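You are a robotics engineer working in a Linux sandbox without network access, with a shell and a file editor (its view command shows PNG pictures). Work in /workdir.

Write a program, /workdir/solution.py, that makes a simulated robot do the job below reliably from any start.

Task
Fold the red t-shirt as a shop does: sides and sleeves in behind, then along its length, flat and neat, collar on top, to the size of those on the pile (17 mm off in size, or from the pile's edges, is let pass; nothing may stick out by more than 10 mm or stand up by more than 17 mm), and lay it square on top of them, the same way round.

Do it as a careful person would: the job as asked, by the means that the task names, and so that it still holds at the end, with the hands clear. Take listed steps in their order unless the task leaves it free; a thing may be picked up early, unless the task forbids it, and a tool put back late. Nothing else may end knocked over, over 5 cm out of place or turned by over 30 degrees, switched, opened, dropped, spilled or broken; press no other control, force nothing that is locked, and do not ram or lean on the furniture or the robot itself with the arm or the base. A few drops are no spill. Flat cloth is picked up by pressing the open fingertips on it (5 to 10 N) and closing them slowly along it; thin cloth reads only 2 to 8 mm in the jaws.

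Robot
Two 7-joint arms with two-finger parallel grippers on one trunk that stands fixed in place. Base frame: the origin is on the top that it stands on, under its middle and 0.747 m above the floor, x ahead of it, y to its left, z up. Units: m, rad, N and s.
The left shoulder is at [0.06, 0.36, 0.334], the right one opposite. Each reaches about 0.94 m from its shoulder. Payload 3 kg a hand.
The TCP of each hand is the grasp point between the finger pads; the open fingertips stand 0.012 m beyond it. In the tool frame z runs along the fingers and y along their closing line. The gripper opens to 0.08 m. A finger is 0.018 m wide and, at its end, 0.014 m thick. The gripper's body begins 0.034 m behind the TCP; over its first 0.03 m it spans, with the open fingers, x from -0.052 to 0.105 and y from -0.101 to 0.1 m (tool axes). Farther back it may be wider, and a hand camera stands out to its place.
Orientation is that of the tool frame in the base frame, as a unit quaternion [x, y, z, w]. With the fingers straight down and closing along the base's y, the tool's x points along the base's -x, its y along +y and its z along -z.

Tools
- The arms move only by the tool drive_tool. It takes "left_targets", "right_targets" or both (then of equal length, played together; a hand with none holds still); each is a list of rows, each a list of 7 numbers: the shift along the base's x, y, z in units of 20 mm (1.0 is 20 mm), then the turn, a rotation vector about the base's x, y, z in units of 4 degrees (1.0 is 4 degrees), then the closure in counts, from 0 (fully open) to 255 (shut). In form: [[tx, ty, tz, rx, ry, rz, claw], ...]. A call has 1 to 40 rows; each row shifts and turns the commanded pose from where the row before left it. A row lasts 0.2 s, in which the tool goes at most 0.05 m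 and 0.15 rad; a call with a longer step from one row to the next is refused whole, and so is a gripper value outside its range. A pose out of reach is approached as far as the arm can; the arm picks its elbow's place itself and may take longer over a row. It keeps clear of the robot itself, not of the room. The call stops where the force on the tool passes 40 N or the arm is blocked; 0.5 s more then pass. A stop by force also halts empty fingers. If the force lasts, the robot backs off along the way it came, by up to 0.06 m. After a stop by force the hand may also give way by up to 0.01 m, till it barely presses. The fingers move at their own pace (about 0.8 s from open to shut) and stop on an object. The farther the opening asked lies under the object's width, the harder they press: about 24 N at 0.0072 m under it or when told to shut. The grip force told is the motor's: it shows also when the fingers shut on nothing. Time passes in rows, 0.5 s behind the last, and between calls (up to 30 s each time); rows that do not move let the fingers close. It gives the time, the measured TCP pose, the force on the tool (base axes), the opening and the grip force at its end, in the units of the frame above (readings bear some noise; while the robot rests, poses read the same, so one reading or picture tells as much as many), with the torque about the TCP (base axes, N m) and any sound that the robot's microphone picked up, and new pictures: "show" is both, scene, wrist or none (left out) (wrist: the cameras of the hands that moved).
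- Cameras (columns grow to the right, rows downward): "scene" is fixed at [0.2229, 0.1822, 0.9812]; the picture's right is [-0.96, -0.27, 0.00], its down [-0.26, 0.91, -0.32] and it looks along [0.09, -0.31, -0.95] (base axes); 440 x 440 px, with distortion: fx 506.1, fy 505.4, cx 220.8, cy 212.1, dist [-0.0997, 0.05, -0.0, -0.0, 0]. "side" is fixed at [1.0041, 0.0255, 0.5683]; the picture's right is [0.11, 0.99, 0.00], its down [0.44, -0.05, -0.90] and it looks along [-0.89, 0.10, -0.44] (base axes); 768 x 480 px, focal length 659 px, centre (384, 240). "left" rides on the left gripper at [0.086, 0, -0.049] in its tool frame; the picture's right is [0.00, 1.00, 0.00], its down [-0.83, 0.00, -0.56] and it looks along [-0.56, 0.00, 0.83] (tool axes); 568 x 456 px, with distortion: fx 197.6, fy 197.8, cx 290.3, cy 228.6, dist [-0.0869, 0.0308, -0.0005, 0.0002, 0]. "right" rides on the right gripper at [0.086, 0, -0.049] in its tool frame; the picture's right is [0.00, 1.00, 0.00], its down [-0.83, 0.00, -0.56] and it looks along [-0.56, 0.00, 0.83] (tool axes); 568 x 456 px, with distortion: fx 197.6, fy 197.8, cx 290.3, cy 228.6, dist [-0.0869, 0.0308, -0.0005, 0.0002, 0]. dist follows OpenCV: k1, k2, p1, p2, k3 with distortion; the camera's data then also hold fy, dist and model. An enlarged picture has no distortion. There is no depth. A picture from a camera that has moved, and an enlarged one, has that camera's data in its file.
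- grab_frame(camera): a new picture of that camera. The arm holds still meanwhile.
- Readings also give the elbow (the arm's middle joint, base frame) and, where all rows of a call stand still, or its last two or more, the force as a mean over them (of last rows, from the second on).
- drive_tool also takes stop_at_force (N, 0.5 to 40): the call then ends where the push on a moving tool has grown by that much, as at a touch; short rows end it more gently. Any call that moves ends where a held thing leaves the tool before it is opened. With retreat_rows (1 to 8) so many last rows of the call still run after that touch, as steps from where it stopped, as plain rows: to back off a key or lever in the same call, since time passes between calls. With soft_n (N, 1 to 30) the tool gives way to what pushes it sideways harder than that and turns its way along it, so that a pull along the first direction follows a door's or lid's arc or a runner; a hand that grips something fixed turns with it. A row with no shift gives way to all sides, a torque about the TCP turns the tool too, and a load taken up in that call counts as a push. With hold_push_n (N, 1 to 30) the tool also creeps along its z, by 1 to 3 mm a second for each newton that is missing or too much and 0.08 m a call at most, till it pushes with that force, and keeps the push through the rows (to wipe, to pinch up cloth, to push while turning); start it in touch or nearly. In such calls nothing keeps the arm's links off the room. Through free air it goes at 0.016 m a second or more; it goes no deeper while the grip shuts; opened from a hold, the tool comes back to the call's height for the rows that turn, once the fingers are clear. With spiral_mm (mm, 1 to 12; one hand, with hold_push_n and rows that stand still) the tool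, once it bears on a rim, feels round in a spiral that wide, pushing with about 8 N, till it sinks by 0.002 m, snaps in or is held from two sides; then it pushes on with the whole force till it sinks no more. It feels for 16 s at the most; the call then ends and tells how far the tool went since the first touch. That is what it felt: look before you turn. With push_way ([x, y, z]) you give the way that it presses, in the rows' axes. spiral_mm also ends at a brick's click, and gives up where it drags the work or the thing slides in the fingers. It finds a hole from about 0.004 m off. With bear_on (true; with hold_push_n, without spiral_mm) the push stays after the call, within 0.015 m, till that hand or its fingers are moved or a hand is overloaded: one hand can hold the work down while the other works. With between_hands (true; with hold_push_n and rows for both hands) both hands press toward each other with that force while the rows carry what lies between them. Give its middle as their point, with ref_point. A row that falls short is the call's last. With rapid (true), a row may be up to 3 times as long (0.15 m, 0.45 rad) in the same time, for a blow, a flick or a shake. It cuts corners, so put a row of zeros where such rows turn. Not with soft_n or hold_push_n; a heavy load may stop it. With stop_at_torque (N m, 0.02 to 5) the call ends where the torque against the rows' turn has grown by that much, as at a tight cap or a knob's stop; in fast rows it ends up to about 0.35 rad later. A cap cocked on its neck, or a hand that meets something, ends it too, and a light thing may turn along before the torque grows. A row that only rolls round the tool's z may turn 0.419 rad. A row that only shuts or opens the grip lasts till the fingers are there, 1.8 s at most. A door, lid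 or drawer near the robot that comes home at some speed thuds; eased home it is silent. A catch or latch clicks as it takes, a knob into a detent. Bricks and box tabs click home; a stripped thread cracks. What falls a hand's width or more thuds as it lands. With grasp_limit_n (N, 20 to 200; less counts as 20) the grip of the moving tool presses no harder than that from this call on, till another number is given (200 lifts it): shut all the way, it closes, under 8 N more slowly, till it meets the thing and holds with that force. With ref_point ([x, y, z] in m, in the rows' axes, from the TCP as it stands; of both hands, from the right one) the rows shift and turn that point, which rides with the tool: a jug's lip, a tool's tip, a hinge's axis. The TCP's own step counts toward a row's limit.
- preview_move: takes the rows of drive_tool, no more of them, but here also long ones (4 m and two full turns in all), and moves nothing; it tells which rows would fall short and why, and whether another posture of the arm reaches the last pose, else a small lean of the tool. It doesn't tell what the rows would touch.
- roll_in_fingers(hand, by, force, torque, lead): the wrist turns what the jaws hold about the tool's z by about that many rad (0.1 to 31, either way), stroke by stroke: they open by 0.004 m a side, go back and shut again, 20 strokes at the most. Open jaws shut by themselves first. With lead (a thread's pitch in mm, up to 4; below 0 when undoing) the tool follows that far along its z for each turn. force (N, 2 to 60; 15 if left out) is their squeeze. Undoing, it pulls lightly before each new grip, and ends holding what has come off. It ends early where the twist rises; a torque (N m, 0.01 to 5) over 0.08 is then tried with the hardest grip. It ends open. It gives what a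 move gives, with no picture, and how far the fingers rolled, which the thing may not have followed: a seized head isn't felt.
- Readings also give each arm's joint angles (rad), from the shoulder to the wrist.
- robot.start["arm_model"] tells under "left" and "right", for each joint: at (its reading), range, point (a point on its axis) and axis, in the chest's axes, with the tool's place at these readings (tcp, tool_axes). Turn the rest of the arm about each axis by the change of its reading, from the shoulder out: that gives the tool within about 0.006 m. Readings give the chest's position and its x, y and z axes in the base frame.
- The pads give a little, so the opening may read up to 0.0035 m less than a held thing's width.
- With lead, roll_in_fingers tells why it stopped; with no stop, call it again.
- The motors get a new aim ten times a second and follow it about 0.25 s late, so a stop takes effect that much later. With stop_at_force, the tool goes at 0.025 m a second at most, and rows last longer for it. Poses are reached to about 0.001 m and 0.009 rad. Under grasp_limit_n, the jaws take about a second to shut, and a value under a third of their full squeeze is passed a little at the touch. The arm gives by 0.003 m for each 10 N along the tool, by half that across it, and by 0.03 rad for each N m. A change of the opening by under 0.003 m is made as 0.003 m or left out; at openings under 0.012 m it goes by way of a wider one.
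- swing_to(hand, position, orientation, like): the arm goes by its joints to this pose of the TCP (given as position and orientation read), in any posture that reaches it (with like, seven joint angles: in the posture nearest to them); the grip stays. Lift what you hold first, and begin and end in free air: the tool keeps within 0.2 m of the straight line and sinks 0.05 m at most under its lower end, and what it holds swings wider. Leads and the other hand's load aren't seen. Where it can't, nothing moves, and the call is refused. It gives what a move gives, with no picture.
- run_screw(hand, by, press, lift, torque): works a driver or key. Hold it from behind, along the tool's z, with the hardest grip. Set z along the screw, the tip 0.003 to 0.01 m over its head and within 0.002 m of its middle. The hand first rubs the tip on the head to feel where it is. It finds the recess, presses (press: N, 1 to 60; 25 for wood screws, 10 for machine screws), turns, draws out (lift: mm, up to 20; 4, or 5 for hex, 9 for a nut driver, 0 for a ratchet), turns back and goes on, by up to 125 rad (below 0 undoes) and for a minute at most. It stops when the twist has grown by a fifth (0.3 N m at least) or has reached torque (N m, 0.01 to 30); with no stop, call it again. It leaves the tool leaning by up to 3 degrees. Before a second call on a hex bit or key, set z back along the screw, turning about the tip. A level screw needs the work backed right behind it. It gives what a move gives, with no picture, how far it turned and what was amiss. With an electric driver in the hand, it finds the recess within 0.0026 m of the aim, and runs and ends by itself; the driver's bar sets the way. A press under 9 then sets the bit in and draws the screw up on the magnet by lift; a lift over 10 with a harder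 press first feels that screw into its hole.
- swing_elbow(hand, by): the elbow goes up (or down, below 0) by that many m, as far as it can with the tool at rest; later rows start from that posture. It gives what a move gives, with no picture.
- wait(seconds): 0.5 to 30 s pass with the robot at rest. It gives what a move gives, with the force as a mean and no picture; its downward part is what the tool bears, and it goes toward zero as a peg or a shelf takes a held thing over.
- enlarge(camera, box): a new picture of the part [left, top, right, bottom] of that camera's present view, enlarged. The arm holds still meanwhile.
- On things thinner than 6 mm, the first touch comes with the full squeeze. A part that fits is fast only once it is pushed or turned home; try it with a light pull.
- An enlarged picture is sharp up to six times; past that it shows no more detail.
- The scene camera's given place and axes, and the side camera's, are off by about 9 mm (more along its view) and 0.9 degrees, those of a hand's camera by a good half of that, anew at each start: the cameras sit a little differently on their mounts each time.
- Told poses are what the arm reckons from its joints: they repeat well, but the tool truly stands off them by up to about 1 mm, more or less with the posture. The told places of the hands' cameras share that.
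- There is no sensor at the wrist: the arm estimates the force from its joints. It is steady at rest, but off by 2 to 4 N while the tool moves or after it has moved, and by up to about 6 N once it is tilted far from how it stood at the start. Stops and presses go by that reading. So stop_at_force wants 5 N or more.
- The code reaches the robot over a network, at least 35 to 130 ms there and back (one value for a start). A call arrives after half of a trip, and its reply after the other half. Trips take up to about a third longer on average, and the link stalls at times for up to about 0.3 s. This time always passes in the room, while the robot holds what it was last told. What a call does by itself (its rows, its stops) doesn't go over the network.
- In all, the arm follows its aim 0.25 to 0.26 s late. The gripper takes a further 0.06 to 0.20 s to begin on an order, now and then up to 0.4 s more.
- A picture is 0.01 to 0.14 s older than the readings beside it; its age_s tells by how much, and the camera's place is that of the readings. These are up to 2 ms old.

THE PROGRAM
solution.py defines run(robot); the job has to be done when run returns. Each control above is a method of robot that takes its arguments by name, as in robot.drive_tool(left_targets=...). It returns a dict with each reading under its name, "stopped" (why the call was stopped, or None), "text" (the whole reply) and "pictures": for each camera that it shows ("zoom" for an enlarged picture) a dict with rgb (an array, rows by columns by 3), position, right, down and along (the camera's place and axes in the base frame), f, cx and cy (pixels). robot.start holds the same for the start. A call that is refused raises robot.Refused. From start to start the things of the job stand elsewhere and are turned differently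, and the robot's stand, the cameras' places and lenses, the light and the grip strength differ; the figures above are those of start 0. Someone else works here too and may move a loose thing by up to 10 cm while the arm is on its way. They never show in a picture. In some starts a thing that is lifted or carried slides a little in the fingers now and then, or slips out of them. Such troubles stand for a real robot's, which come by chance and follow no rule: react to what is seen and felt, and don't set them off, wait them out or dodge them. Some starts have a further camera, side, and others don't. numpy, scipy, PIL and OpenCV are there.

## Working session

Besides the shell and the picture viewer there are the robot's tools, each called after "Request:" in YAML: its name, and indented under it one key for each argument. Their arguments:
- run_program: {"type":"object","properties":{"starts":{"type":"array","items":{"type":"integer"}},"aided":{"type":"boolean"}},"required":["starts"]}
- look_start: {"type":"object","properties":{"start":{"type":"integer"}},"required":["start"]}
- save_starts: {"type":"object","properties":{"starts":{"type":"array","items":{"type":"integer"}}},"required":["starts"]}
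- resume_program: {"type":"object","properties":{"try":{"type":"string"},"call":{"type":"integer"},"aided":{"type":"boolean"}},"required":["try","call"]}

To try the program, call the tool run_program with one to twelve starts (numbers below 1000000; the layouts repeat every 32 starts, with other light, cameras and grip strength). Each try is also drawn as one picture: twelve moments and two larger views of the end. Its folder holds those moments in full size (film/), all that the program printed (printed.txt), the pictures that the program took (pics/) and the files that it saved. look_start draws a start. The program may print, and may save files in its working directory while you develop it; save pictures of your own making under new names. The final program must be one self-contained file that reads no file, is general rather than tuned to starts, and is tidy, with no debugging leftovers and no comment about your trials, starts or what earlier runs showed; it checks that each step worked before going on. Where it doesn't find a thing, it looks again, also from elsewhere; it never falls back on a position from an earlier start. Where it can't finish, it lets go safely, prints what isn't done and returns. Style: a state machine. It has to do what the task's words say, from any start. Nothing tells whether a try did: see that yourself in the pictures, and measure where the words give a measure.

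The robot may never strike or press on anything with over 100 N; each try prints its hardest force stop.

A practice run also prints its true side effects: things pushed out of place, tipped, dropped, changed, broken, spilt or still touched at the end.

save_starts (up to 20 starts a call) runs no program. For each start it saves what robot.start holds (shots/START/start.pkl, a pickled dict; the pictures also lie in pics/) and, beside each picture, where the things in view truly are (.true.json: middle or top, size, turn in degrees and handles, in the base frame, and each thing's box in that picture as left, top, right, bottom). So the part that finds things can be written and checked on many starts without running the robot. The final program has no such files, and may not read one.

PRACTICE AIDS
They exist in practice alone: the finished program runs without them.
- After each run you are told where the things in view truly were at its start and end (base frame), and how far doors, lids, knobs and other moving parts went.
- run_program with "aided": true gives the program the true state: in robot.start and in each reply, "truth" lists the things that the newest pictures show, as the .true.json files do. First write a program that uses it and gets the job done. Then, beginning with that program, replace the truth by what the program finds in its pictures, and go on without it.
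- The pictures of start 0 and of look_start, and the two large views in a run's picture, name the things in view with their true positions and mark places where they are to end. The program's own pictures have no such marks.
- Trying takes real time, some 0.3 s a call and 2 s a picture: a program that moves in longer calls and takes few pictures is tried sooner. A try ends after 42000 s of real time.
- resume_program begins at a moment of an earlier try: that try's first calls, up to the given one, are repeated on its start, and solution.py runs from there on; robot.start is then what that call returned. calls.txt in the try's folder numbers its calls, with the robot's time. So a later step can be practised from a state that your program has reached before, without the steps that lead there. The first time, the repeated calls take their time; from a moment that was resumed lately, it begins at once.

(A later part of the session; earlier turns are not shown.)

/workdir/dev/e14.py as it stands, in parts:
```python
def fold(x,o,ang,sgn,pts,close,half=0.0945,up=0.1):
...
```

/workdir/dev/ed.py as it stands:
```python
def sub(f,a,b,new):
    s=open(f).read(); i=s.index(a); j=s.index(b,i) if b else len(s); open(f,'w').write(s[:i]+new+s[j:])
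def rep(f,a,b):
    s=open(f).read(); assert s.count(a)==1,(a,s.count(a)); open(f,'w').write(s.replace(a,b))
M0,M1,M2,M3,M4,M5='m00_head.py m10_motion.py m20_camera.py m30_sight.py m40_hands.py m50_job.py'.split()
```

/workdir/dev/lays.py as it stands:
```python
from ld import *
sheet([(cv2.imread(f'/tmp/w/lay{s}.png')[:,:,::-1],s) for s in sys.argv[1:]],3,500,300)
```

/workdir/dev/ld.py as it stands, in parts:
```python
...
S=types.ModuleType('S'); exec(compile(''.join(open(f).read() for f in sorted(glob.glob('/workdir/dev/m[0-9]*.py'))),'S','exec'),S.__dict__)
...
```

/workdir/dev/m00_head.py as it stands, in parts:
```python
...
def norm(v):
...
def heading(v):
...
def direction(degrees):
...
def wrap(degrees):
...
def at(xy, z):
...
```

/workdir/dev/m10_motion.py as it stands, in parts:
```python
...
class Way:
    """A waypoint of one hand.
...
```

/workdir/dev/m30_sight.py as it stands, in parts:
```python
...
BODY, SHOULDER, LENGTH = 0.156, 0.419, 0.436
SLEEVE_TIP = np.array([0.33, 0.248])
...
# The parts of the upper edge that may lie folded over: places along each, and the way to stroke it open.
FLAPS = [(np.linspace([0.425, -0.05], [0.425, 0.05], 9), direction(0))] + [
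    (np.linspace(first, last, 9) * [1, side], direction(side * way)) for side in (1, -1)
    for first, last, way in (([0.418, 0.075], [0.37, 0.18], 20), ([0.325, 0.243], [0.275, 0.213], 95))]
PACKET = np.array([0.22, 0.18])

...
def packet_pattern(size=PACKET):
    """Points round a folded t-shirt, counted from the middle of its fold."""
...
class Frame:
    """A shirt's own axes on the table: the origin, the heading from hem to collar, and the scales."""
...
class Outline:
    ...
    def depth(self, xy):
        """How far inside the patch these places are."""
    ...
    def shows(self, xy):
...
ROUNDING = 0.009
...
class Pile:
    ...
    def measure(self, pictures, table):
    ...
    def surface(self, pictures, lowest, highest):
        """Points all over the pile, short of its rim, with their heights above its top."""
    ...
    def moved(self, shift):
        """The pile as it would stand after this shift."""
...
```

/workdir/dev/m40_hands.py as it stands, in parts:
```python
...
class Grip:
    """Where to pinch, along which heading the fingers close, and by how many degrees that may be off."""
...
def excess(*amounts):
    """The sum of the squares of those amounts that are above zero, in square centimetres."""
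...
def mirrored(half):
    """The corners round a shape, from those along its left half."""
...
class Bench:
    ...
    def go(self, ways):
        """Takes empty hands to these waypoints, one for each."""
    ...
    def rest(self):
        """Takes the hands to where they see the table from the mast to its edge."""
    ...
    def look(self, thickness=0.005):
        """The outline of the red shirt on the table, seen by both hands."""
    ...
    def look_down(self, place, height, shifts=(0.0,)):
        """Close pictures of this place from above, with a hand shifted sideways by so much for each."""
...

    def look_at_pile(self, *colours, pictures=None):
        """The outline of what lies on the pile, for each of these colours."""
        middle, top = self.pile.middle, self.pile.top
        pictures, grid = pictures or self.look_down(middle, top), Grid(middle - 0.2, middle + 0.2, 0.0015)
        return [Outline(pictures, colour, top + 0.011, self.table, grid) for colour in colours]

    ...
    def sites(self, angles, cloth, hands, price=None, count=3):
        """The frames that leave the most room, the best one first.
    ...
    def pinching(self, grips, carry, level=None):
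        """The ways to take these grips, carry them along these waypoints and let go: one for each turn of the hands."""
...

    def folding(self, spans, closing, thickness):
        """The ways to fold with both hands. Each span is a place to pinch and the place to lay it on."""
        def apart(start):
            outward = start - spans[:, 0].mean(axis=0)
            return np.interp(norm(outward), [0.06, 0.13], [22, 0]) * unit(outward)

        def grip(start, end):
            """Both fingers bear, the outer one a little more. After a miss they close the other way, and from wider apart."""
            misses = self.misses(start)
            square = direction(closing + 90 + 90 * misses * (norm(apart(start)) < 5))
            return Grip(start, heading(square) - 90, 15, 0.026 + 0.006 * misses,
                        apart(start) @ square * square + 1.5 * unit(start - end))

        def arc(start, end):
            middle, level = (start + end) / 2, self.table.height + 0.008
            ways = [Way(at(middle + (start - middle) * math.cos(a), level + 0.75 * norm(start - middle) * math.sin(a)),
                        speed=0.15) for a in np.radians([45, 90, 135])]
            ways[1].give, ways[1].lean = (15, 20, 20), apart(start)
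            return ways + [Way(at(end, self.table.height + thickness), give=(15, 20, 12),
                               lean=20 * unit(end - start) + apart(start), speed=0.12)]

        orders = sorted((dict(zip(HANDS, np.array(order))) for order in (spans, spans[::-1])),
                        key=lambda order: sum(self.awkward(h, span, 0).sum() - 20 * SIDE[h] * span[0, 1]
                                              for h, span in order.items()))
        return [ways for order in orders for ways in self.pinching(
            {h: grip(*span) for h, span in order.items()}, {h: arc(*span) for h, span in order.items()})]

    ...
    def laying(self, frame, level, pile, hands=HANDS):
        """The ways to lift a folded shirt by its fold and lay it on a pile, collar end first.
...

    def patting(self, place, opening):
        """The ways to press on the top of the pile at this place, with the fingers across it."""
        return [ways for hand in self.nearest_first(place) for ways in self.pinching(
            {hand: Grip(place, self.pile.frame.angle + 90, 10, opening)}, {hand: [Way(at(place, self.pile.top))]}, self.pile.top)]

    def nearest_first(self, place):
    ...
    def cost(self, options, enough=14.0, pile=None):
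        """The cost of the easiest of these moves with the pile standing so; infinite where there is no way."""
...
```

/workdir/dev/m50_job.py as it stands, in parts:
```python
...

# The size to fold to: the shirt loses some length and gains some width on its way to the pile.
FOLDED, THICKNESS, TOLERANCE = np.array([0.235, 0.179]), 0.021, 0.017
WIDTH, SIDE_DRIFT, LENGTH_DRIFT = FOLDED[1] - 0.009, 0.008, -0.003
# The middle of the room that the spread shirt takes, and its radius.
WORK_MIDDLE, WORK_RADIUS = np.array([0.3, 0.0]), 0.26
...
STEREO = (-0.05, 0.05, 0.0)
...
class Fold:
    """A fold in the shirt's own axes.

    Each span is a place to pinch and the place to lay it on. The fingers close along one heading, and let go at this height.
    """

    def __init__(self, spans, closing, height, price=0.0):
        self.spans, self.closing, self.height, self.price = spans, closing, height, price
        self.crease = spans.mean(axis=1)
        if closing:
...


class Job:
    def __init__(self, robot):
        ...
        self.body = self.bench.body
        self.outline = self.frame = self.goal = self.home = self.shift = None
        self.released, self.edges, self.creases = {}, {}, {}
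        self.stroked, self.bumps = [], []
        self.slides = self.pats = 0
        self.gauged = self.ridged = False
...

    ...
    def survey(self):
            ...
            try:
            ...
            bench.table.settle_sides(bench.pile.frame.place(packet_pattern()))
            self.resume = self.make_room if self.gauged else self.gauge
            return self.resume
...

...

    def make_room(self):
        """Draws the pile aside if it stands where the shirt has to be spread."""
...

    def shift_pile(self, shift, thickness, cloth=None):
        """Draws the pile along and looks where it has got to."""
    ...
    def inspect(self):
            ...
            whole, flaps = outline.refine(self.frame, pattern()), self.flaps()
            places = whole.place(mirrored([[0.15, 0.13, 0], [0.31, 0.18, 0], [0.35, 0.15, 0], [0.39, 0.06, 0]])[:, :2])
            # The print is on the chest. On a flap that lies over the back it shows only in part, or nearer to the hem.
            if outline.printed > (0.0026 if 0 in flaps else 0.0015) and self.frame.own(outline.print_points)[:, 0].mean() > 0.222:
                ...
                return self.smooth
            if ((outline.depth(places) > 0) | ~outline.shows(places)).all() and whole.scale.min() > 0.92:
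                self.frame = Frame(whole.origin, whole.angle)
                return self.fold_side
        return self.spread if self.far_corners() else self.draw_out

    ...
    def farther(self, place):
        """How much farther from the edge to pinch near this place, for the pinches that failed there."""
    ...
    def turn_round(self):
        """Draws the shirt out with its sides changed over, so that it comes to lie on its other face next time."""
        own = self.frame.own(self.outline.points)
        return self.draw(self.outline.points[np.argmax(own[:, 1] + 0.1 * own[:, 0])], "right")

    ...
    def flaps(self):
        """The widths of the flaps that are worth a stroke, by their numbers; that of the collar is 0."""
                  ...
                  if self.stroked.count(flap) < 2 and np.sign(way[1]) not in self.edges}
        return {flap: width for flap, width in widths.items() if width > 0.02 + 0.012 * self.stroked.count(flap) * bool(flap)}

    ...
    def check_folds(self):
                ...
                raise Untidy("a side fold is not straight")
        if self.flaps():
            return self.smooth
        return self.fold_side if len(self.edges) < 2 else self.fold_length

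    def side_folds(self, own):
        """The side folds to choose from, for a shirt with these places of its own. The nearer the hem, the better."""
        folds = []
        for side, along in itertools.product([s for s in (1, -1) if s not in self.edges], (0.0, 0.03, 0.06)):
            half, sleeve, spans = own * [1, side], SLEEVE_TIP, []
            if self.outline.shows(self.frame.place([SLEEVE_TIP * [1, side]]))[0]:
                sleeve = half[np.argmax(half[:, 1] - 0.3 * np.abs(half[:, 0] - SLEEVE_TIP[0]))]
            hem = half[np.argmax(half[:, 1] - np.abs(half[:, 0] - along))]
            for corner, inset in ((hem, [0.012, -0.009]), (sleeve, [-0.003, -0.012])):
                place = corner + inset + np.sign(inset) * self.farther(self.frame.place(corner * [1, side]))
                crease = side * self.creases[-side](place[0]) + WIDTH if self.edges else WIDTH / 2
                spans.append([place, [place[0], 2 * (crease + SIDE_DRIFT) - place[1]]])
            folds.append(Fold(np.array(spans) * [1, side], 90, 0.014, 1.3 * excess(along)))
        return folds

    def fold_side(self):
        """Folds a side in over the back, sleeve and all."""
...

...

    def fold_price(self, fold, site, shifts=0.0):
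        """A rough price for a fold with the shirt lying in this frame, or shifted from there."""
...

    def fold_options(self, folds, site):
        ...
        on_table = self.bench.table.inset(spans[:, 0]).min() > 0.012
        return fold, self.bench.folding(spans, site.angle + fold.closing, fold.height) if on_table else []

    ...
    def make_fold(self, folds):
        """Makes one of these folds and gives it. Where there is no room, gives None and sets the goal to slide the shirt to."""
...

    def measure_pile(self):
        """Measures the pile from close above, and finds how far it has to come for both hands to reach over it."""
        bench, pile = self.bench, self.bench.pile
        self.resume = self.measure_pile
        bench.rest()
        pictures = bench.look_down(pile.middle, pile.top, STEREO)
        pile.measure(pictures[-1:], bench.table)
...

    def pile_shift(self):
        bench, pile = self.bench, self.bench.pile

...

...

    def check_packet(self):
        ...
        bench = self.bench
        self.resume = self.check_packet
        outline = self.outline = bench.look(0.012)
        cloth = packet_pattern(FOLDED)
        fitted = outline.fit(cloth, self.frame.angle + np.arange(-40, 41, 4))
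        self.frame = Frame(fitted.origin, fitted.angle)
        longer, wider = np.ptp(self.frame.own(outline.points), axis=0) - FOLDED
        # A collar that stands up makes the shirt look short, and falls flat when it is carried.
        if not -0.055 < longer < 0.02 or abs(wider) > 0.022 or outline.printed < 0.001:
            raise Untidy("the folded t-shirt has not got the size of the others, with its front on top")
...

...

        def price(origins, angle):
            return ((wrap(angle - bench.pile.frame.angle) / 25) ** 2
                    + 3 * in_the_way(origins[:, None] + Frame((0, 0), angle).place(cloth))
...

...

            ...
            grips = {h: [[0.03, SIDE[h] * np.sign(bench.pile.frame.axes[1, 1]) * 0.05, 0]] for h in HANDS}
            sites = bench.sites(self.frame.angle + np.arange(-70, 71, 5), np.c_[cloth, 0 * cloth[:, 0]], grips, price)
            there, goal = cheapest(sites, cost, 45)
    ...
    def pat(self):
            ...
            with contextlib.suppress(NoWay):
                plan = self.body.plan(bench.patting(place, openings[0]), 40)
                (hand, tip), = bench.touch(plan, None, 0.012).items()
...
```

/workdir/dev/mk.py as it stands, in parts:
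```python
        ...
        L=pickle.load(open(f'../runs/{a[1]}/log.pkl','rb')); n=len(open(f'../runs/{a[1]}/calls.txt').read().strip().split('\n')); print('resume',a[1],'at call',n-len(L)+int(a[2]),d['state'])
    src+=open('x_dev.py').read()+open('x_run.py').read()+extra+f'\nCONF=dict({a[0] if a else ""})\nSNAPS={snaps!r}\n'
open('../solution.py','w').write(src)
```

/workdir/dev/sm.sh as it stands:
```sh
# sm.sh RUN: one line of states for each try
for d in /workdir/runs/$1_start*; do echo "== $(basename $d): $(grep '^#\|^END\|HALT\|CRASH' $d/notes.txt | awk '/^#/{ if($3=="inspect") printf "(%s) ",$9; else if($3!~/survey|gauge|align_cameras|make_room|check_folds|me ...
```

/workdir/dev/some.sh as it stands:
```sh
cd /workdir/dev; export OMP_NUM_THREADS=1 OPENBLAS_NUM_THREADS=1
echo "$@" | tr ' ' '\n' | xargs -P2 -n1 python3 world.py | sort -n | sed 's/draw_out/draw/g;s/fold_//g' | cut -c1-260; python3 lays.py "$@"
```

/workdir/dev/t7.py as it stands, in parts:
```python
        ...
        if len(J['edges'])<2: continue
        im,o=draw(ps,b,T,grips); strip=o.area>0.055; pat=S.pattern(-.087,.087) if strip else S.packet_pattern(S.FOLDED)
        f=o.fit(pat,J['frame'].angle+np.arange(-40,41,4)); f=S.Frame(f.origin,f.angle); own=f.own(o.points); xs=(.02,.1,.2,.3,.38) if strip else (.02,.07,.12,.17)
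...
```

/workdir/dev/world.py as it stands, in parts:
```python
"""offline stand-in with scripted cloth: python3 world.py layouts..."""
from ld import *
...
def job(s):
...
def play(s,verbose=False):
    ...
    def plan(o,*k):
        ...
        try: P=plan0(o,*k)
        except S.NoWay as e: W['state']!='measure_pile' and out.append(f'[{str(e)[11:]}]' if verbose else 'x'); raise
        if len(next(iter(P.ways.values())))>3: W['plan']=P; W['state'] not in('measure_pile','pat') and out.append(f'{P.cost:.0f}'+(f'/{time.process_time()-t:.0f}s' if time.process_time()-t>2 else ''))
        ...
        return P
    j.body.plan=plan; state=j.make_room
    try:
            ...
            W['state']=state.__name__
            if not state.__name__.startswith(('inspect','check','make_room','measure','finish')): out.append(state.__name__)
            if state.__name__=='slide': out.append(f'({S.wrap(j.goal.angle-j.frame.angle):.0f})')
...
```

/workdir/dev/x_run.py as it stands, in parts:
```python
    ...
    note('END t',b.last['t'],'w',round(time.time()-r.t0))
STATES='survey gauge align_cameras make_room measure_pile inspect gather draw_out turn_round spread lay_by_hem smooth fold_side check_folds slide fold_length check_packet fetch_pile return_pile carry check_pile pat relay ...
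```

```bash
cd /workdir/dev; python3 - <<'E'
from ed import *
# flaps
sub(M3,'FLAPS = [(np.linspace','PACKET = ','''FLAPS = [(np.linspace([0.425, -0.05], [0.425, 0.05], 9), direction(0))] + [
    (np.linspace(first, last, 9) * [1, side], direction(side * way)) for side in (1, -1)
    for first, last, way in (([0.412, 0.1], [0.349, 0.222], 27), ([0.325, 0.243], [0.275, 0.213], 95))]
''')
rep(M4,'''    def look_at_pile(self''','''    def measure_pile(self, shifts=(0.0,)):
        """Measures the pile from close above, and from its new place if it has been moved. Gives the pictures."""
        for _ in range(3):
            aim = self.pile.middle
            pictures = self.look_down(aim, self.pile.top, shifts)
            self.pile.measure(pictures[-1:], self.table)
            if norm(self.pile.middle - aim) < 0.04:
                break
        return pictures

    def look_at_pile(self''')
rep(M4,'''    def folding(self, spans, closing, thickness):''','''    def folding(self, spans, closing, opening, thickness):''')
rep(M4,'''After a miss they close the other way, and from wider apart."""''','''After misses they open wider, and then close the other way."""''')
rep(M4,'''direction(closing + 90 + 90 * misses * (norm(apart(start)) < 5))
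            return Grip(start, heading(square) - 90, 15, 0.026 + 0.006 * misses,''','''direction(closing + 90 + 90 * (misses == 2 and norm(apart(start)) < 5))
            return Grip(start, heading(square) - 90, 15, opening + 0.006 * misses,''')
rep(M4,'''    def patting(self, place, opening):
        """The ways to press on the top of the pile at this place, with the fingers across it."""
        return [ways for hand in self.nearest_first(place) for ways in self.pinching(
            {hand: Grip(place, self.pile.frame.angle + 90, 10, opening)}, {hand: [Way(at(place, self.pile.top))]}, self.pile.top)]
''','''    def patting(self, place, opening, play):
        """The ways to press on the top of the pile at this place, with the fingers across it to within so many degrees."""
        grip, top = Grip(place, self.pile.frame.angle + 90, play, opening), self.pile.top
        return [ways for hand in self.nearest_first(place) for ways in self.pinching({hand: grip}, {hand: [Way(at(place, top))]}, top)]
''')
sub(M5,'# The size to fold to','# The middle of the room','''THICKNESS, TOLERANCE = 0.021, 0.017
# How much longer and wider a shirt ends up, patted flat on the pile, than its creases are laid apart.
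SPREADING = np.array([-0.004, 0.014])
# How much farther in a side's crease comes to lie than halfway between the pinch and where it is let go.
SIDE_DRIFT = 0.008
''')
rep(M5,'''The fingers close along one heading, and let go at this height.
    """

    def __init__(self, spans, closing, height, price=0.0):
        self.spans, self.closing, self.height, self.price = spans, closing, height, price''','''The fingers close along one heading and from this opening,
    and let go at this height.
    """

    def __init__(self, spans, closing, opening, height, price=0.0):
        self.spans, self.closing, self.opening, self.height, self.price = spans, closing, opening, height, price''')
rep(M5,'self.slides = self.pats = 0','self.slides = self.pats = self.rejects = 0')
rep(M5,'self.outline = self.frame = self.goal = self.home = self.shift = None','self.outline = self.frame = self.goal = self.home = self.shift = self.size = None')
rep(M5,'self.resume = self.make_room if self.gauged else self.gauge','self.resume = self.size_up if self.gauged else self.gauge')
rep(M5,'''    def make_room(self):''','''    def size_up(self):
        """Measures the height of the pile, and the size to fold to."""
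        bench, pile = self.bench, self.bench.pile
        self.resume = self.survey
        pictures = bench.measure_pile(STEREO)
        pile.top += np.median(pile.surface(pictures, -0.03, 0.03)[:, 2]) + ROUNDING / 2
        pile.measure(pictures[-1:], bench.table)
        self.size = pile.size - SPREADING
        return self.make_room

    def make_room(self):''')
sub(M5,'''            if ((outline.depth(places) > 0)''','''        return self.spread if self.far''','''            if max(map(self.flap_width, range(len(FLAPS)))) < 0.028 + 0.006 * self.rejects and whole.scale.min() > 0.92:
                self.frame = Frame(whole.origin, whole.angle)
                return self.fold_side
            self.rejects += bool(self.stroked)
''')
rep(M5,'''            places = whole.place(mirrored([[0.15, 0.13, 0], [0.31, 0.18, 0], [0.35, 0.15, 0], [0.39, 0.06, 0]])[:, :2])
''','')
rep(M5,'width > 0.02 + 0.012 * self.stroked.count(flap) * bool(flap)}','width > 0.02 + 0.007 * self.stroked.count(flap)}')
rep(M5,'''        if self.flaps():
            return self.smooth
        return self.fold_side if''','''        if self.flaps():
            return self.smooth
        return self.fold_side if''')
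sub(M5,'''    def side_folds(self, own):''','''    def fold_side(self):''','''    def side_folds(self, own):
        """The side folds to choose from, for a shirt with these places of its own. The nearer the hem, the better."""
        folds, width, table = [], self.size[1], self.bench.table
        for side, along in itertools.product([s for s in (1, -1) if s not in self.edges], (0.0, 0.03, 0.06)):
            half, spans = own * [1, side], []
            for corner, slope, inset in (([along, BODY], 1.0, [0.012, -0.009]), (SLEEVE_TIP, 0.3, [-0.003, -0.012])):
                # A corner that hangs over the table's edge is taken to be where it belongs, and has to be slid in first.
                if table.inset(self.frame.place(np.multiply(corner, [1, side]))) > -0.015:
                    corner = half[np.argmax(half[:, 1] - slope * np.abs(half[:, 0] - corner[0]))]
                place = np.add(corner, inset) + np.sign(inset) * self.farther(self.frame.place(np.multiply(corner, [1, side])))
                crease = side * self.creases[-side](place[0]) + width if self.edges else width / 2
                spans.append([place, [place[0], 2 * (crease + SIDE_DRIFT) - place[1]]])
            folds.append(Fold(np.array(spans) * [1, side], 90, 0.026, 0.014, 1.3 * excess(along)))
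        return folds

''')
sub(M5,'''        own = self.frame.own(self.outline.points)
        middle = (self.creases[1]''','''    def fold_price(''','''        outline, frame = self.outline, self.frame
        own, middle, shoulders = frame.own(outline.points), (self.creases[1] + self.creases[-1]) / 2, []
        for side in (1, -1):
            edge = outline.edge(frame, 1, side, 0.37, 0.395)[:, 1]
            place = np.array([SHOULDER + 0.006, (np.median(edge) if len(edge) else self.creases[side](SHOULDER)) - side * 0.018])
            if outline.shows(frame.place([place]))[0]:
                place[0] = own[np.abs(own[:, 1] - place[1]) < 0.002, 0].max()
            shoulders.append(place)
        crease, spans = np.mean(shoulders, axis=0)[0] - self.size[0], []
        for shoulder in shoulders:
            along, across = shoulder - [0.033 + self.farther(frame.place(shoulder)), 0]
            spans.append([[along, across], [2 * crease - along, across + middle(2 * crease - along) - middle(along)]])
        if self.make_fold([Fold(np.array(spans), 0, 0.034, 0.022)]) is None:
            return self.slide
        self.frame, self.shift = Frame(frame.place([crease, middle(crease)]), frame.angle + 180), None
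        return self.locate_pile

''')
rep(M5,'self.bench.folding(spans, site.angle + fold.closing, fold.height)','self.bench.folding(spans, site.angle + fold.closing, fold.opening, fold.height)')
sub(M5,'''    def measure_pile(self):''','''    def pile_shift(self):''','''    def locate_pile(self):
        """Looks at the pile again, and finds how far it has to come for both hands to reach over it."""
        self.resume = self.locate_pile
        self.bench.rest()
        self.bench.measure_pile()
        if self.shift is None:
            self.shift = self.pile_shift()
        return self.check_packet

''')
rep(M5,'''        self.resume = self.check_packet
        outline = self.outline = bench.look(0.012)
        cloth = packet_pattern(FOLDED)''','''        self.resume = self.locate_pile
        outline = self.outline = bench.look(0.012)
        cloth = packet_pattern(bench.pile.size)''')
rep(M5,'axis=0) - FOLDED\n','axis=0) - bench.pile.size\n')
rep(M5,'if not -0.055 < longer < 0.02 or abs(wider) > 0.022 or','if not (-0.045 < longer < 0.026 and -0.026 < wider < 0.016) or')
rep(M5,'''        self.resume = self.measure_pile
        self.shift_pile(self.shift, 0.008, self.outline)
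        return self.measure_pile''','''        shift, self.shift = self.shift, None
        self.shift_pile(shift, 0.008, self.outline)
        self.shift = np.zeros(2)
        return self.locate_pile''')
rep(M5,'bench.patting(place, openings[0])','bench.patting(place, openings[0], 10 if len(openings) > 1 else 60)')
rep('x_run.py','make_room measure_pile inspect','make_room size_up locate_pile measure_pile inspect')
rep('sm.sh','measure_pile|','measure_pile|size_up|locate_pile|')
rep('t7.py','S.FOLDED','np.array([.225,.179])')
s=open('world.py').read().replace("'measure_pile'","'locate_pile'").replace("'measure',","'locate','size',").replace("state=j.make_room","state=j.size_up"); open('world.py','w').write(s)
E
grep -n "FOLDED\|WIDTH\|LENGTH_DRIFT" m*.py; time V=1 sh some.sh 15 0
```

```text
m50_job.py:363:            plan = self.body.plan(bench.stroking(frame, flap, width, WIDTH / 2 if self.edges else BODY), 40)
0 draw 1 spread 4 smooth 4 16 slide (-10) 1 1 smooth 16 side 4 4 side 4 4 length [ move to choose from] 22 slide (-54) 1 1 length 22 22 38/2s carry 38/2s pat
15 draw 2 spread 19 side [ move to choose from] 13 slide (35) 1 1 smooth 28 side 12 12 side [ move to choose from] 17 slide (72) 2 2 side 17 17 length [room for the left arm near [0.12 0.21 0.08]] 29 slide (-18) 0 0 length 31 31 [floor for the right arm near [
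real	1m53.521s
user	2m7.010s
sys	0m5.352s
```

```bash
cd /workdir/dev; sed -i 's|WIDTH / 2 if self.edges else BODY|self.size[1] / 2 if self.edges else BODY|' m50_job.py; V=1 python3 world.py 15 | cut -c200-2500; python3 lays.py 15 17; sed -n '1,/^class Body/p' m10_motion.py | head -150
```

```text
arm near [0.12 0.21 0.08]] 29 slide (-18) 0 0 fold_length 31 31 [floor for the right arm near [ 0.33 -0.05 -0.  ]] [reach for the right arm near [ 0.33 -0.14  0.08]] [reach for the right arm near [ 0.3  -0.13  0.08]] 111/5s slide (-70) [reach for the right arm near [ 0.27 -0.19  0.08]] 11 11 [reach for the left arm near [0.22 0.24 0.28]] [gap for the other arm near [ 0.34 -0.05  0.08]] [gap for the other arm near [ 0.31 -0.04  0.08]] [reach for the right arm near [ 0.28 -0.16  0.08]] slide (-55) 39 39 [gap for the other arm near [ 0.34 -0.05  0.08]] [gap for the other arm near [ 0.34 -0.05  0.08]] [gap for the other arm near [ 0.31 -0.04  0.08]] [reach for the right arm near [ 0.28 -0.16  0.08]] slide (0) 10 10 [gap for the other arm near [ 0.34 -0.05  0.08]] carry [gap for the other arm near [ 0.34 -0.05  0.08]] 28 pat [reach for the right arm near [0.16 0.56 0.14]]


# ----------------------------------------------------------------------------------------------
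# Arms: kinematics, clearance and motion
#
# A pose is six numbers: the place of the fingertips, then yaw, pitch and roll in degrees. With all
# angles zero the fingers point down and close along y, and the camera is on the side of the robot.
# Pitch tips the wrist away from the camera, roll tips it along the closing line.
# ----------------------------------------------------------------------------------------------

FINGER_END = 0.012
FINGERS_DOWN = np.diag([-1.0, 1.0, -1.0])
# Balls round the wrist, gripper, camera and fingers, in the tool frame: x, y, z, radius.
HAND_BALLS = np.array([
    [0, 0, -0.235, 0.055], [0, 0, -0.185, 0.055], [0, 0, -0.13, 0.062],
    [0, 0.07, -0.068, 0.038], [0, -0.07, -0.068, 0.038], [0, 0.025, -0.068, 0.038],
    [0, -0.025, -0.068, 0.038], [-0.032, 0, -0.066, 0.026], [0.05, 0, -0.08, 0.025],
    [0.086, 0, -0.058, 0.025], [0, 0.03, -0.015, 0.024], [0, -0.03, -0.015, 0.024]])
# The lowest corners of the gripper's body and camera, in the tool frame.
HAND_CORNERS = np.array([[x, side * y, -0.034] for side in (1, -1)
                         for x, y in ((-0.052, 0.02), (-0.025, 0.1), (0.025, 0.1), (0.105, 0.025))])
LINK_RADII = np.array([0.085, 0.075, 0.07, 0.07, 0.07, 0.068, 0.068, 0.068, 0.065] + [0.052] * 6)
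BALL_RADII = np.concatenate([LINK_RADII, HAND_BALLS[:, 3]])
BALL_LINKS = [0, 0, 0, 0, 1, 1, 2, 2, 3] + [4] * 6 + [6] * len(HAND_BALLS)
COLUMN, MOVING, HAND = slice(0, 4), slice(4, None), slice(len(LINK_RADII), None)
# The camera mast on the robot's stand, as balls: x, y, z, radius.
MAST_BALLS = np.array([[0, 0, 0.03, 0.06], [0.03, 0, 0.09, 0.04]]
                      + [[-0.02 - 0.1 * z, 0, z, 0.04] for z in np.arange(0.12, 0.95, 0.07)])


def rotation(poses):
    """Orientation matrices of poses."""
    angles = np.asarray(poses)[..., 3:] * [1, 1, -1]
    matrices = Rotation.from_euler("ZYX", angles.reshape(-1, 3), degrees=True).as_matrix() @ FINGERS_DOWN
    return matrices.reshape(angles.shape[:-1] + (3, 3))


def ball_gap(a, radii_a, b, radii_b):
    """Least gap between two sets of balls; leading axes are kept."""
    square = (a * a).sum(-1)[..., :, None] + (b * b).sum(-1)[..., None, :] - 2 * a @ np.swapaxes(b, -1, -2)
    return (np.sqrt(np.maximum(square, 0)) - radii_a[:, None] - radii_b).min(axis=(-1, -2))


class Arm:
    """Kinematics of one arm, from the model that the robot tells. Works on many postures at once."""

    def __init__(self, model, chest):
        self.zero = np.array(model["at"])
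        self.limits = np.array(model["range"])
        self.limits[3, 0] = 0.75  # a stretched elbow counts as the joint's end
        points, axes = np.array(model["point"]) + chest, np.array([unit(a) for a in model["axis"]])
        self.foot, self.sense = points[0, :2], np.sign(axes[0, 2])
        self.joints = np.stack([np.c_[points, np.ones(7)], np.c_[axes, np.zeros(7)]], -1)
        self.twists = np.zeros((7, 4, 4))
        self.twists[:, :3, :3] = np.cross(np.eye(3), axes[:, None])
        self.twists[:, :3, 3] = np.cross(points, axes)
        self.squares = self.twists @ self.twists
        self.tool = np.eye(4)
        self.tool[:3, :3] = Rotation.from_matrix(np.array(model["tool_axes"]).T).as_matrix()
        self.tool[:3, 3] = np.array(model["tcp"]) + chest
        shoulder, elbow, wrist = points[1], points[3], points[4]
        fore = axes[4] * np.sign(axes[4] @ (wrist - elbow))
        balls = [at(shoulder, 0.08), at(shoulder, 0.2), shoulder + 0.055 * axes[1], shoulder - 0.055 * axes[1],
                 (shoulder + points[2]) / 2, 0.8 * points[2] + 0.2 * shoulder,
                 elbow + 0.045 * axes[3], elbow - 0.045 * axes[3], wrist - 0.27 * fore]
        balls += [wrist - back * fore + side * wide * axes[5]
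                  for back, wide in ((0.17, 0.05), (0.085, 0.065), (0.0, 0.065)) for side in (1, -1)]
        balls += list(self.tool[:3, 3] + HAND_BALLS[:, :3] @ self.tool[:3, :3].T)
        self.ball_points = np.c_[balls, np.ones(len(balls))][..., None]

    def frames(self, q):
        turned = (q - self.zero)[..., None, None]
        frames = np.eye(4) + np.sin(turned) * self.twists + (1 - np.cos(turned)) * self.squares
        for i in range(1, 7):
            frames[..., i, :, :] = frames[..., i - 1, :, :] @ frames[..., i, :, :]
        return frames

    def balls(self, q):
        return (self.frames(q)[..., BALL_LINKS, :3, :] @ self.ball_points)[..., 0]

    def slack(self, q):
        """How far each joint is from its nearer end, and the arm from having shoulder and wrist straight at once."""
        bent = 0.6 * np.hypot(q[..., 1:2], q[..., 5:6]) + 0.04
        return np.concatenate([np.minimum(q - self.limits[:, 0], self.limits[:, 1] - q), bent], -1)

    def follow(self, q, paths, rounds):
        """Joint angles along paths of poses, reached by the least joint motion as the robot does it."""
        rots = rotation(paths)
        places = paths[..., :3] - FINGER_END * rots[..., 2]
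        q = np.tile(q, (len(paths), 1))
        joints, misses = np.empty(paths.shape[:2] + (7,)), np.empty(paths.shape[:2])
        for step in range(paths.shape[1]):
            for _ in range(rounds):
                frames = self.frames(q)
                tool = frames[:, 6] @ self.tool
                spin = rots[:, step] @ np.swapaxes(tool[:, :3, :3], 1, 2)
                error = np.concatenate([places[:, step] - tool[:, :3, 3],
                                        (spin[:, [2, 0, 1], [1, 2, 0]] - spin[:, [1, 2, 0], [2, 0, 1]]) / 2], 1)
                lines = frames[:, :, :3] @ self.joints
                lever, axes = tool[:, None, :3, 3] - lines[..., 0], lines[..., 1]
                jacobian = np.concatenate([axes[..., [1, 2, 0]] * lever[..., [2, 0, 1]]
                                           - axes[..., [2, 0, 1]] * lever[..., [1, 2, 0]], axes], 2)
                pull = np.linalg.solve(np.swapaxes(jacobian, 1, 2) @ jacobian + 1e-4 * np.eye(6), error[..., None])
                q = q + np.clip((jacobian @ pull)[..., 0], -0.6, 0.6)
            joints[:, step], misses[:, step] = q, np.linalg.norm(error, axis=1)
        return joints, misses

    def posture(self, pose, swivel=0.0):
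        """Easy joint angles for a pose, with the elbow swung aside by about so many rad."""
        bearing = heading(pose[:2] - self.foot)
        roll = self.limits[6].mean() + math.radians(
            wrap(self.sense * (bearing - pose[3]) - math.degrees(self.limits[6].mean())))
        seed = np.array([self.sense * math.radians(bearing) - 0.9 * swivel, 0.3, swivel, 2.2, 0.0, 1.0, roll])
        return self.follow(seed, pose[None, None], 12)[0][0, 0]


class Way:
    """A waypoint of one hand.

    Without a place the hand stays where it is. Without a yaw it keeps the one it has, plus spin.
    give tells by how many degrees yaw, pitch and roll may depart from these wishes at little cost;
    with give=None the whole orientation stays as it was, but for spin. lean tips the wrist along
    the base's x and y by so many degrees, whatever the yaw.
    """

    def __init__(self, tip=None, yaw=None, pitch=0.0, roll=0.0, give=None, spin=0.0, lean=(0.0, 0.0),
                 claw=None, rows=1, speed=0.24):
        self.tip, self.yaw, self.pitch, self.roll, self.give = tip, yaw, pitch, roll, give
        self.spin, self.lean, self.claw, self.rows, self.speed = spin, lean, claw, rows, speed


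EXACT, FREE = (0, 0, 0), (60, 40, 30)
# What has to be left to each limit: to be at ease, the step that makes a unit of strain, in a plan, and at the least.
MARGINS = {"reach": (0.18, 0.06, 0.04, 0.02), "aim": (-0.02, 0.01, -0.006, -0.008), "room": (0.035, 0.012, 0.008, -0.004),
           "gap": (0.035, 0.01, 0.014, 0.0), "floor": (0.014, 0.005, 0.002, 0.0)}
# First guesses of the search for orientations: shares of the give in yaw, pitch and roll of both hands.
SCATTER = np.random.default_rng(0).normal(0.0, 0.5, (48, 6))


def rest_place(hand):
    return np.array([0.42, 0.2 * SIDE[hand], 0.36])


class Stance:
    """What a hand is told, and the joint angles that go with it."""

    def __init__(self, pose, claw, q):
        self.pose, self.claw, self.q = pose, claw, q
```

View /workdir/v/a.png

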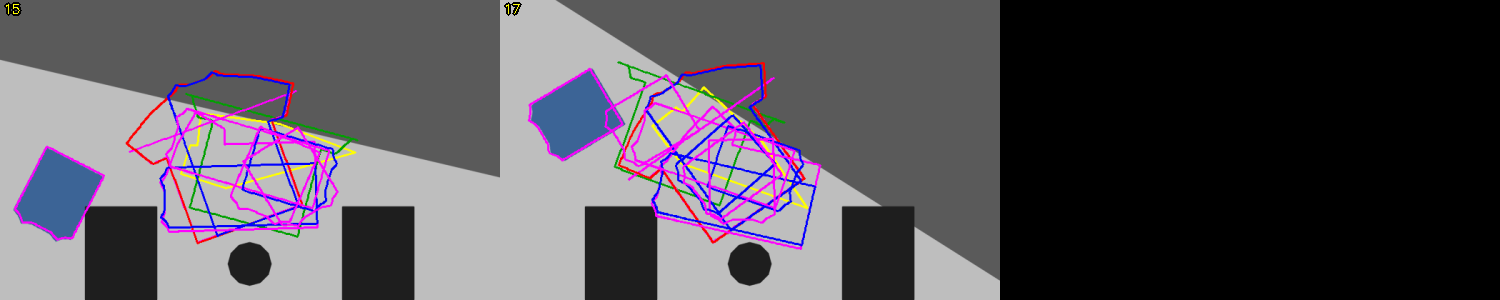

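```bash
cd /workdir/dev; sed -n '/^class Body/,/def move/p' m10_motion.py
```

```text
class Body:
    """Moves the hands along waypoints, choosing their orientations so that the arms reach and keep clear."""

    def __init__(self, robot):
        self.robot = robot
        chest = np.array(robot.start["chest position"])
        self.arms = {h: Arm(robot.start["arm_model"][h], chest) for h in HANDS}
        self.walls = [(np.array([-1.0, 0.0]), 0.2)]
        self.table = -0.005
        self.pile = None
        self.last = robot.start
        self.now = {h: Stance(np.zeros(6), 0 if self.opening(h) > 0.02 else SHUT, None) for h in HANDS}
        self.take_reading(robot.start, HANDS)

    def opening(self, hand):
        return self.last[hand + "_opening"]

    def measured(self, hand):
        """The pose that the hand has, as against the one it is told."""
        matrix = Rotation.from_quat(self.last[hand + "_orientation"]).as_matrix()
        yaw, pitch, roll = Rotation.from_matrix(matrix @ FINGERS_DOWN).as_euler("ZYX", degrees=True)
        return np.r_[self.last[hand + "_position"] + FINGER_END * matrix[:, 2], yaw, pitch, -roll]

    def tip(self, hand):
        return self.measured(hand)[:3]

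    def fell_short(self):
        return "out of reach" in self.last["text"]

    def take_reading(self, reply, reset=()):
        self.last = reply
        for hand, old in self.now.items():
            pose = old.pose
            if hand in reset:
                pose = self.measured(hand)
                pose[3] = old.pose[3] + wrap(pose[3] - old.pose[3])
            self.now[hand] = Stance(pose, old.claw, np.array(reply[hand + "_joint angles"]))

    def room(self, balls):
        """The gaps from an arm's balls to the walls, to the mast and from its hand to its own column."""
        moving, radii = balls[..., MOVING, :], BALL_RADII[MOVING]
        gaps = [(far - moving[..., :2] @ normal - radii).min(-1) for normal, far in self.walls]
        gaps.append(ball_gap(moving, radii, MAST_BALLS[:, :3], MAST_BALLS[:, 3]))
        gaps.append(ball_gap(balls[..., HAND, :], BALL_RADII[HAND], balls[..., COLUMN, :], BALL_RADII[COLUMN]))
        return np.stack(gaps, -1)

    def margins(self, paths, start, rounds):
        """Follows paths on the model. Gives the joint angles and, for each step, what is left to each limit."""
        joints, balls, left = {}, {}, {}
        for hand, arm in self.arms.items():
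            if hand not in paths:
                balls[hand] = arm.balls(start[hand].q)
                continue
            q, misses = arm.follow(start[hand].q, paths[hand], rounds)
            joints[hand], balls[hand] = q, arm.balls(q)
            corners = paths[hand][..., None, :3] + (HAND_CORNERS - FINGER_END * UP) @ np.swapaxes(
                rotation(paths[hand]), -1, -2)
            floor = corners[..., 2] - np.minimum(self.table, paths[hand][..., 2:3])
            if self.pile is not None:
                floor = np.minimum(floor, self.pile.distance(corners))
            left.update({(hand, "reach"): arm.slack(q), (hand, "aim"): -misses[..., None],
                         (hand, "room"): self.room(balls[hand]), (hand, "floor"): floor})
        left["other", "gap"] = ball_gap(balls["left"], BALL_RADII, balls["right"], BALL_RADII)[..., None]
        return joints, left

    def keys(self, hand, pose, ways):
        """The wished poses from this one on, and for each open choice how it changes them."""
        poses, choices = [pose], []
        for i, way in enumerate(ways, 1):
            pose = pose.copy()
            pose[:3] = pose[:3] if way.tip is None else way.tip
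            pose[3] = (pose[3] if way.yaw is None else way.yaw) + way.spin
            if way.give is not None:
                outward = pose[:2] - self.arms[hand].foot
                lean = np.interp(norm(outward), [0.15, 0.22, 0.32, 0.45, 0.7, 0.8, 0.9], [40, 28, 14, 0, 0, -15, -45])
                easy = lean * direction(heading(outward) - pose[3]) * (np.array(way.give[1:]) >= 20)
                pose[4:] = easy + [way.pitch, way.roll] + norm(way.lean) * direction(heading(way.lean) - pose[3])
                for column, give in enumerate(way.give, 3):
                    if give:
                        effect = np.zeros((len(ways) + 1, 6))
                        for j in range(i, len(ways) + 1):
                            later = ways[j - 1]
                            if j > i and (later.yaw is not None if column == 3 else later.give is not None):
                                break
                            effect[j, column] = give
                        choices.append((column - 3, effect))
            poses.append(pose)
        return np.array(poses), choices

    @staticmethod
    def blend(counts):
        """The matrix that spreads key poses evenly over so many steps each."""
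        marks = np.concatenate([i + np.arange(1, n + 1) / n for i, n in enumerate(counts)])
        return np.maximum(0, 1 - np.abs(marks[:, None] - np.arange(len(counts) + 1)))

    @staticmethod
    def evened(ways):
        length = max(len(w) for w in ways.values())
        return {h: list(w) + [Way()] * (length - len(w)) for h, w in ways.items()}

    def arrange(self, ways, start=None, rounds=7):
        """Settles the open orientations. Gives the cost and waypoints with nothing left open."""
        start, ways = start or self.now, self.evened(ways)
        keys, effects = {}, []
        for hand in ways:
            keys[hand], choices = self.keys(hand, start[hand].pose, ways[hand])
            effects += [(hand, *choice) for choice in choices]
        count = len(effects)
        basis = {h: np.array([e * (owner == h) for owner, _, e in effects]).reshape(count, *keys[h].shape) for h in ways}
        steps = np.max([np.maximum(np.linalg.norm(np.diff(k[:, :3], axis=0), axis=1) / 0.07,
                                   np.abs(np.diff(k[:, 3:], axis=0)).max(axis=1) / 25) for k in keys.values()], axis=0)
        opened = np.any([[bool(w.give and any(w.give)) for w in ways[h]] for h in ways], axis=0)
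        blend = self.blend(np.maximum(np.ceil(steps), 1 + opened).astype(int))

        def strains(x):
            paths = {h: blend @ (keys[h] + np.tensordot(x, basis[h], 1)) for h in ways}
            joints, left = self.margins(paths, start, 2)
            parts = [np.maximum(0, MARGINS[kind][0] - value) / MARGINS[kind][1] for (_, kind), value in left.items()]
            for hand, q in joints.items():
                parts += [np.diff(q, axis=1) / 1.2, q[:, -1:, 2] / 1.5]
            return np.concatenate([x] + [p.reshape(len(x), -1) for p in parts], axis=1)

        x = np.zeros(count)
        cost = float((strains(x[None]) ** 2).sum())
        if cost > 12 and count:
            groups = [3 * HANDS.index(hand) + column for hand, column, _ in effects]
            trials = np.vstack([x, SCATTER[:, groups]])
            costs = (strains(trials) ** 2).sum(axis=1)
            x, cost = trials[costs.argmin()], float(costs.min())
        for _ in range(rounds if count and cost > 1 else 0):
            probe = strains(x + np.vstack([np.zeros(count), 0.02 * np.eye(count)]))
            slope = (probe[1:] - probe[0]) / 0.02
            trials = np.array([x - np.linalg.solve(slope @ slope.T + damping * np.eye(count), slope @ probe[0])
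                               for damping in (0.0, 1.0, 4.0, 16.0, 64.0, 256.0, 2000.0, 20000.0)])
            costs = (strains(trials) ** 2).sum(axis=1)
            gain = cost - costs.min()
            if gain > 0:
                x, cost = trials[costs.argmin()], float(costs.min())
            if gain < 0.05 + 0.01 * cost:
                break
        settled = {}
        for hand in ways:
            poses = (keys[hand] + np.tensordot(x, basis[hand], 1))[1:]
            settled[hand] = [Way(p[:3], *p[3:], EXACT, claw=w.claw, rows=w.rows, speed=w.speed)
                             for p, w in zip(poses, ways[hand])]
        return cost, settled

    def rows(self, ways, start=None, strict=False):
        """One stance for each row of the move, checked on the model. Raises NoWay.

        Unless strict, a limit that is passed already at the start may stay so.
        """
        start, ways = start or self.now, self.evened(ways)
        keys = {h: self.keys(h, start[h].pose, w)[0] for h, w in ways.items()}
        counts = np.max([[max(way.rows, norm(step[:3]) / (0.2 * way.speed), norm(step[3:]) / 8.0) - 1e-6
                          for way, step in zip(ways[h], np.diff(keys[h], axis=0))] for h in ways], axis=0)
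        counts = np.ceil(counts).astype(int)
        paths = {h: np.vstack([k[:1], self.blend(counts) @ k])[None] for h, k in keys.items()}
        joints, left = self.margins(paths, start, 3 if strict else 7)
        for (hand, kind), value in left.items():
            _, step, planned, least = MARGINS[kind]
            short = (value[0] < (planned if strict else np.minimum(least, value[0, 0] - step / 5))).any(axis=1)
            if short.any():
                place = paths.get(hand, next(iter(paths.values())))[0, short.argmax(), :3]
                raise NoWay(f"not enough {kind} for the {hand} arm near {np.round(place, 2)}")
        stances = {}
        for hand in ways:
            claw, claws = start[hand].claw, []
            for way, n in zip(ways[hand], counts):
                claw = claw if way.claw is None else way.claw
                claws += [claw] * n
            stances[hand] = [Stance(*s) for s in zip(paths[hand][0, 1:], claws, joints[hand][0, 1:])]
        return stances

    def foresee(self, ways, start=None):
        """The stances of both hands after these waypoints. Raises NoWay."""
        start = start or self.now
        stances = self.rows(ways, start)
        return {h: stances[h][-1] if h in stances else start[h] for h in HANDS}

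    def plan(self, options, enough=14.0):
        """Chooses among moves that begin with the hands empty: a later one only where it is much easier. Raises NoWay."""
        best, why = None, NoWay("there is no move to choose from")
        for swivel in (0.0, 0.5, -0.5):
            for index, ways in enumerate(options):
                start = dict(self.now)
                for hand, (first, *_) in ways.items():
                    pose = self.keys(hand, start[hand].pose, [first])[0][1]
                    start[hand] = Stance(pose, start[hand].claw, self.arms[hand].posture(pose, swivel))
                cost, settled = self.arrange(ways, start)
                if best is None or cost < 0.8 * best.cost:
                    try:
                        start = self.foresee({h: w[:1] for h, w in settled.items()}, start)
                        self.rows(settled, start, strict=True)
                    except NoWay as refusal:
                        why = refusal
                        continue
                    best = Plan(index, cost, settled, {h: start[h] for h in ways})
                    if cost < enough:
                        return best
            if best is not None and best.cost < 4 * enough:
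                break
        if best is None:
            raise why
        return best

    def swing_room(self, stances, order):
        """The least clearance while the arms swing by their joints to these stances, one after the other."""
        now, gaps = dict(self.now), []
        for hand in order:
            balls = self.arms[hand].balls(np.linspace(now[hand].q, stances[hand].q, 14)[1:])
            others = self.arms[OTHER[hand]].balls(now[OTHER[hand]].q)
            gaps += [self.room(balls).min(), ball_gap(balls, BALL_RADII, others, BALL_RADII).min(),
                     (balls[:, HAND, 2] - BALL_RADII[HAND]).min() - self.table - 0.05]
            if self.pile is not None:
                gaps.append((self.pile.distance(balls[:, HAND]) - BALL_RADII[HAND]).min())
            now[hand] = stances[hand]
        return min(gaps)

    def swing_routes(self, first):
        """Stances from which the hands can go straight to these, each with the order to swing there in."""
        middle = np.mean([stance.pose[:3] for stance in first.values()], axis=0)
        for apart, back, up in ((0, 0, 0), (0.05, 0, 0.12), (0.12, 0, 0.2), (0.1, 0.5, 0.1), (0, 1, 0), (0.1, 1, 0.1)):
            ways = {h: [Way((1 - back) * s.pose[:3] + back * rest_place(h) + apart * unit(s.pose[:3] - middle) + up * UP)]
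                    for h, s in first.items()}
            try:
                stances = self.foresee(ways, {**self.now, **first})
            except NoWay:
                continue
            order = max(itertools.permutations(first), key=lambda hands: self.swing_room(stances, hands))
            if self.swing_room(stances, order) > 0.003:
                yield stances, order

    def begin(self, plan):
        """Takes the hands to a plan's first waypoints: straight where that leaves the arms at ease, else by swings."""
        for hand, stance in plan.first.items():
            self.now[hand].pose[3] += 360 * round((stance.pose[3] - self.now[hand].pose[3]) / 360)
        first = {h: w[:1] for h, w in plan.ways.items()}
        with contextlib.suppress(NoWay):
            self.rows(plan.ways, self.foresee(first), strict=True)
            if self.arrange(plan.ways)[0] < 1.3 * plan.cost + 8:
                return self.move(first)
        for route in self.swing_routes(plan.first):
            with contextlib.suppress(NoWay):
                stopped = self.swing(*route)
                arrived = all(norm(self.now[h].pose[:3] - w[0].tip) < 0.005 for h, w in first.items())
                return stopped if stopped or arrived else self.move(first)
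        self.rows(plan.ways)
        return self.move(first)

    def swing(self, stances, order):
        for hand in order:
            pose, matrix = stances[hand].pose, rotation(stances[hand].pose)
            try:
                reply = self.robot.swing_to(hand=hand, position=(pose[:3] - FINGER_END * matrix[:, 2]).tolist(),
                                            orientation=Rotation.from_matrix(matrix).as_quat().tolist(),
                                            like=stances[hand].q.tolist())
            except self.robot.Refused as refusal:
                raise NoWay(f"the {hand} arm can't swing there") from refusal
            self.now[hand].pose = pose.copy()
            self.take_reading(reply, (hand,))
            if reply["stopped"]:
                return reply["stopped"]
        return None

    def move(self, ways, jolts=0, **options):
```

```bash
cd /workdir/dev; cat > t17.py <<'E'
from world import *
s=int(sys.argv[1]); j=job(s); b=j.bench; sh=j.pile_shift(); st=b.pile.moved(sh); print('pile',b.pile.middle.round(2),round(b.pile.frame.angle),'shift',sh,'cost',b.cost(b.laying(st.frame,st.top+.05,st),pile=st))
for c in eval(sys.argv[2]):
  row=[]
  for a in b.pile.frame.angle+np.arange(-90,91,30):
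    f=S.Frame(np.array(c)-0.11*S.direction(a),a); row.append(f"{a:.0f}:{b.cost(b.laying(f,b.table.height,st),25,st):.0f}")
  print(c,*row,flush=True)
E
export OMP_NUM_THREADS=1; timeout 400 python3 t17.py 15 "[(0.28,-0.08),(0.33,-0.1),(0.36,-0.13)]" & timeout 400 python3 t17.py 17 "[(0.28,0.05),(0.33,0.05)]"; wait
```

```text
pile [0.41 0.49] 121 shift [-0.02 -0.2 ] cost 2.0861097022191903
(0.28, 0.05) 31:inf 61:142 91:60 121:30 151:9 181:inf 211:inf
pile [0.19 0.54] 153 shift [ 0.1  -0.38] cost 2.5788677011256045
(0.28, -0.08) 63:inf 93:inf 123:inf 153:inf 183:46 213:inf 243:inf
(0.33, 0.05) 31:inf 61:104 91:71 121:31 151:52 181:inf 211:inf
(0.33, -0.1) 63:inf 93:inf 123:inf 153:19 183:9 213:inf 243:inf
(0.36, -0.13) 63:inf 93:inf 123:inf 153:67 183:5 213:108 243:18
```

```bash
cd /workdir/dev; python3 - <<'E'
from ed import *
rep(M5,"sites = bench.sites(self.frame.angle + np.arange(-70, 71, 5), np.c_[cloth, 0 * cloth[:, 0]], grips, price)","turns = bench.pile.frame.angle + np.arange(-60, 61, 12)\n            sites = bench.sites(turns, np.c_[cloth, 0 * cloth[:, 0]], grips, price, 10)")
rep(M5,"return ((wrap(angle - bench.pile.frame.angle) / 25) ** 2","return ((wrap(angle - bench.pile.frame.angle) / 25) ** 2 + (wrap(angle - self.frame.angle) / 50) ** 2")
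E
sed -i 's/cut -c1-260/cut -c1-420/' some.sh; time sh some.sh 15 17 11 14
```

```text
11 draw 1 spread 19 smooth 19 1 slide (40) 3 3 smooth 16 side 21 21 side x 65 22 slide (66) 1 1 side 19 19 length x 30 slide (-18) 0 0 length 33 33 35/6s fetch_pile [0.12, -0.32] 1 34/6s carry 34/6s pat return_pile 6
14 draw 2 spread 16 smooth 8 52 42 33 5 26 slide (20) 1 1 smooth 26 side 5 5 side x 9 slide (72) 4 4 side 9 9 length 74 29 slide (-12) 0 0 length 29 29 x 49/6s 6 slide (-91) 13/3s 13/3s 5 carry 5 pat
15 draw 2 spread 19 side x 13 slide (35) 1 1 smooth 28 side 12 12 side x 17 slide (72) 2 2 side 17 17 length x 29 slide (-18) 0 0 length 31 31 x x x x x x x 197/5s 100/5s x x slide (-77) 48/4s 48/4s 99/4s x x x x x x x x x x fetch_pile [0.1, -0.38] 4 100/4s x x x x x x x 100/5s x x carry 100/4s pat return_pile 13
17 draw 4 spread 64/4s smooth 18 21 slide (55) 4 4 smooth 19 side 18 18 side x 13 slide (42) 1 1 side 10 10 length x 36 53/3s 39 31 slide (-12) 1 1 length 31 31 x 13 slide (-100) 28/5s 28/5s 13 fetch_pile [-0.02, -0.2] 0 13 carry 13 pat return_pile 0
real	3m26.428s
user	5m43.863s
sys	0m12.462s
```

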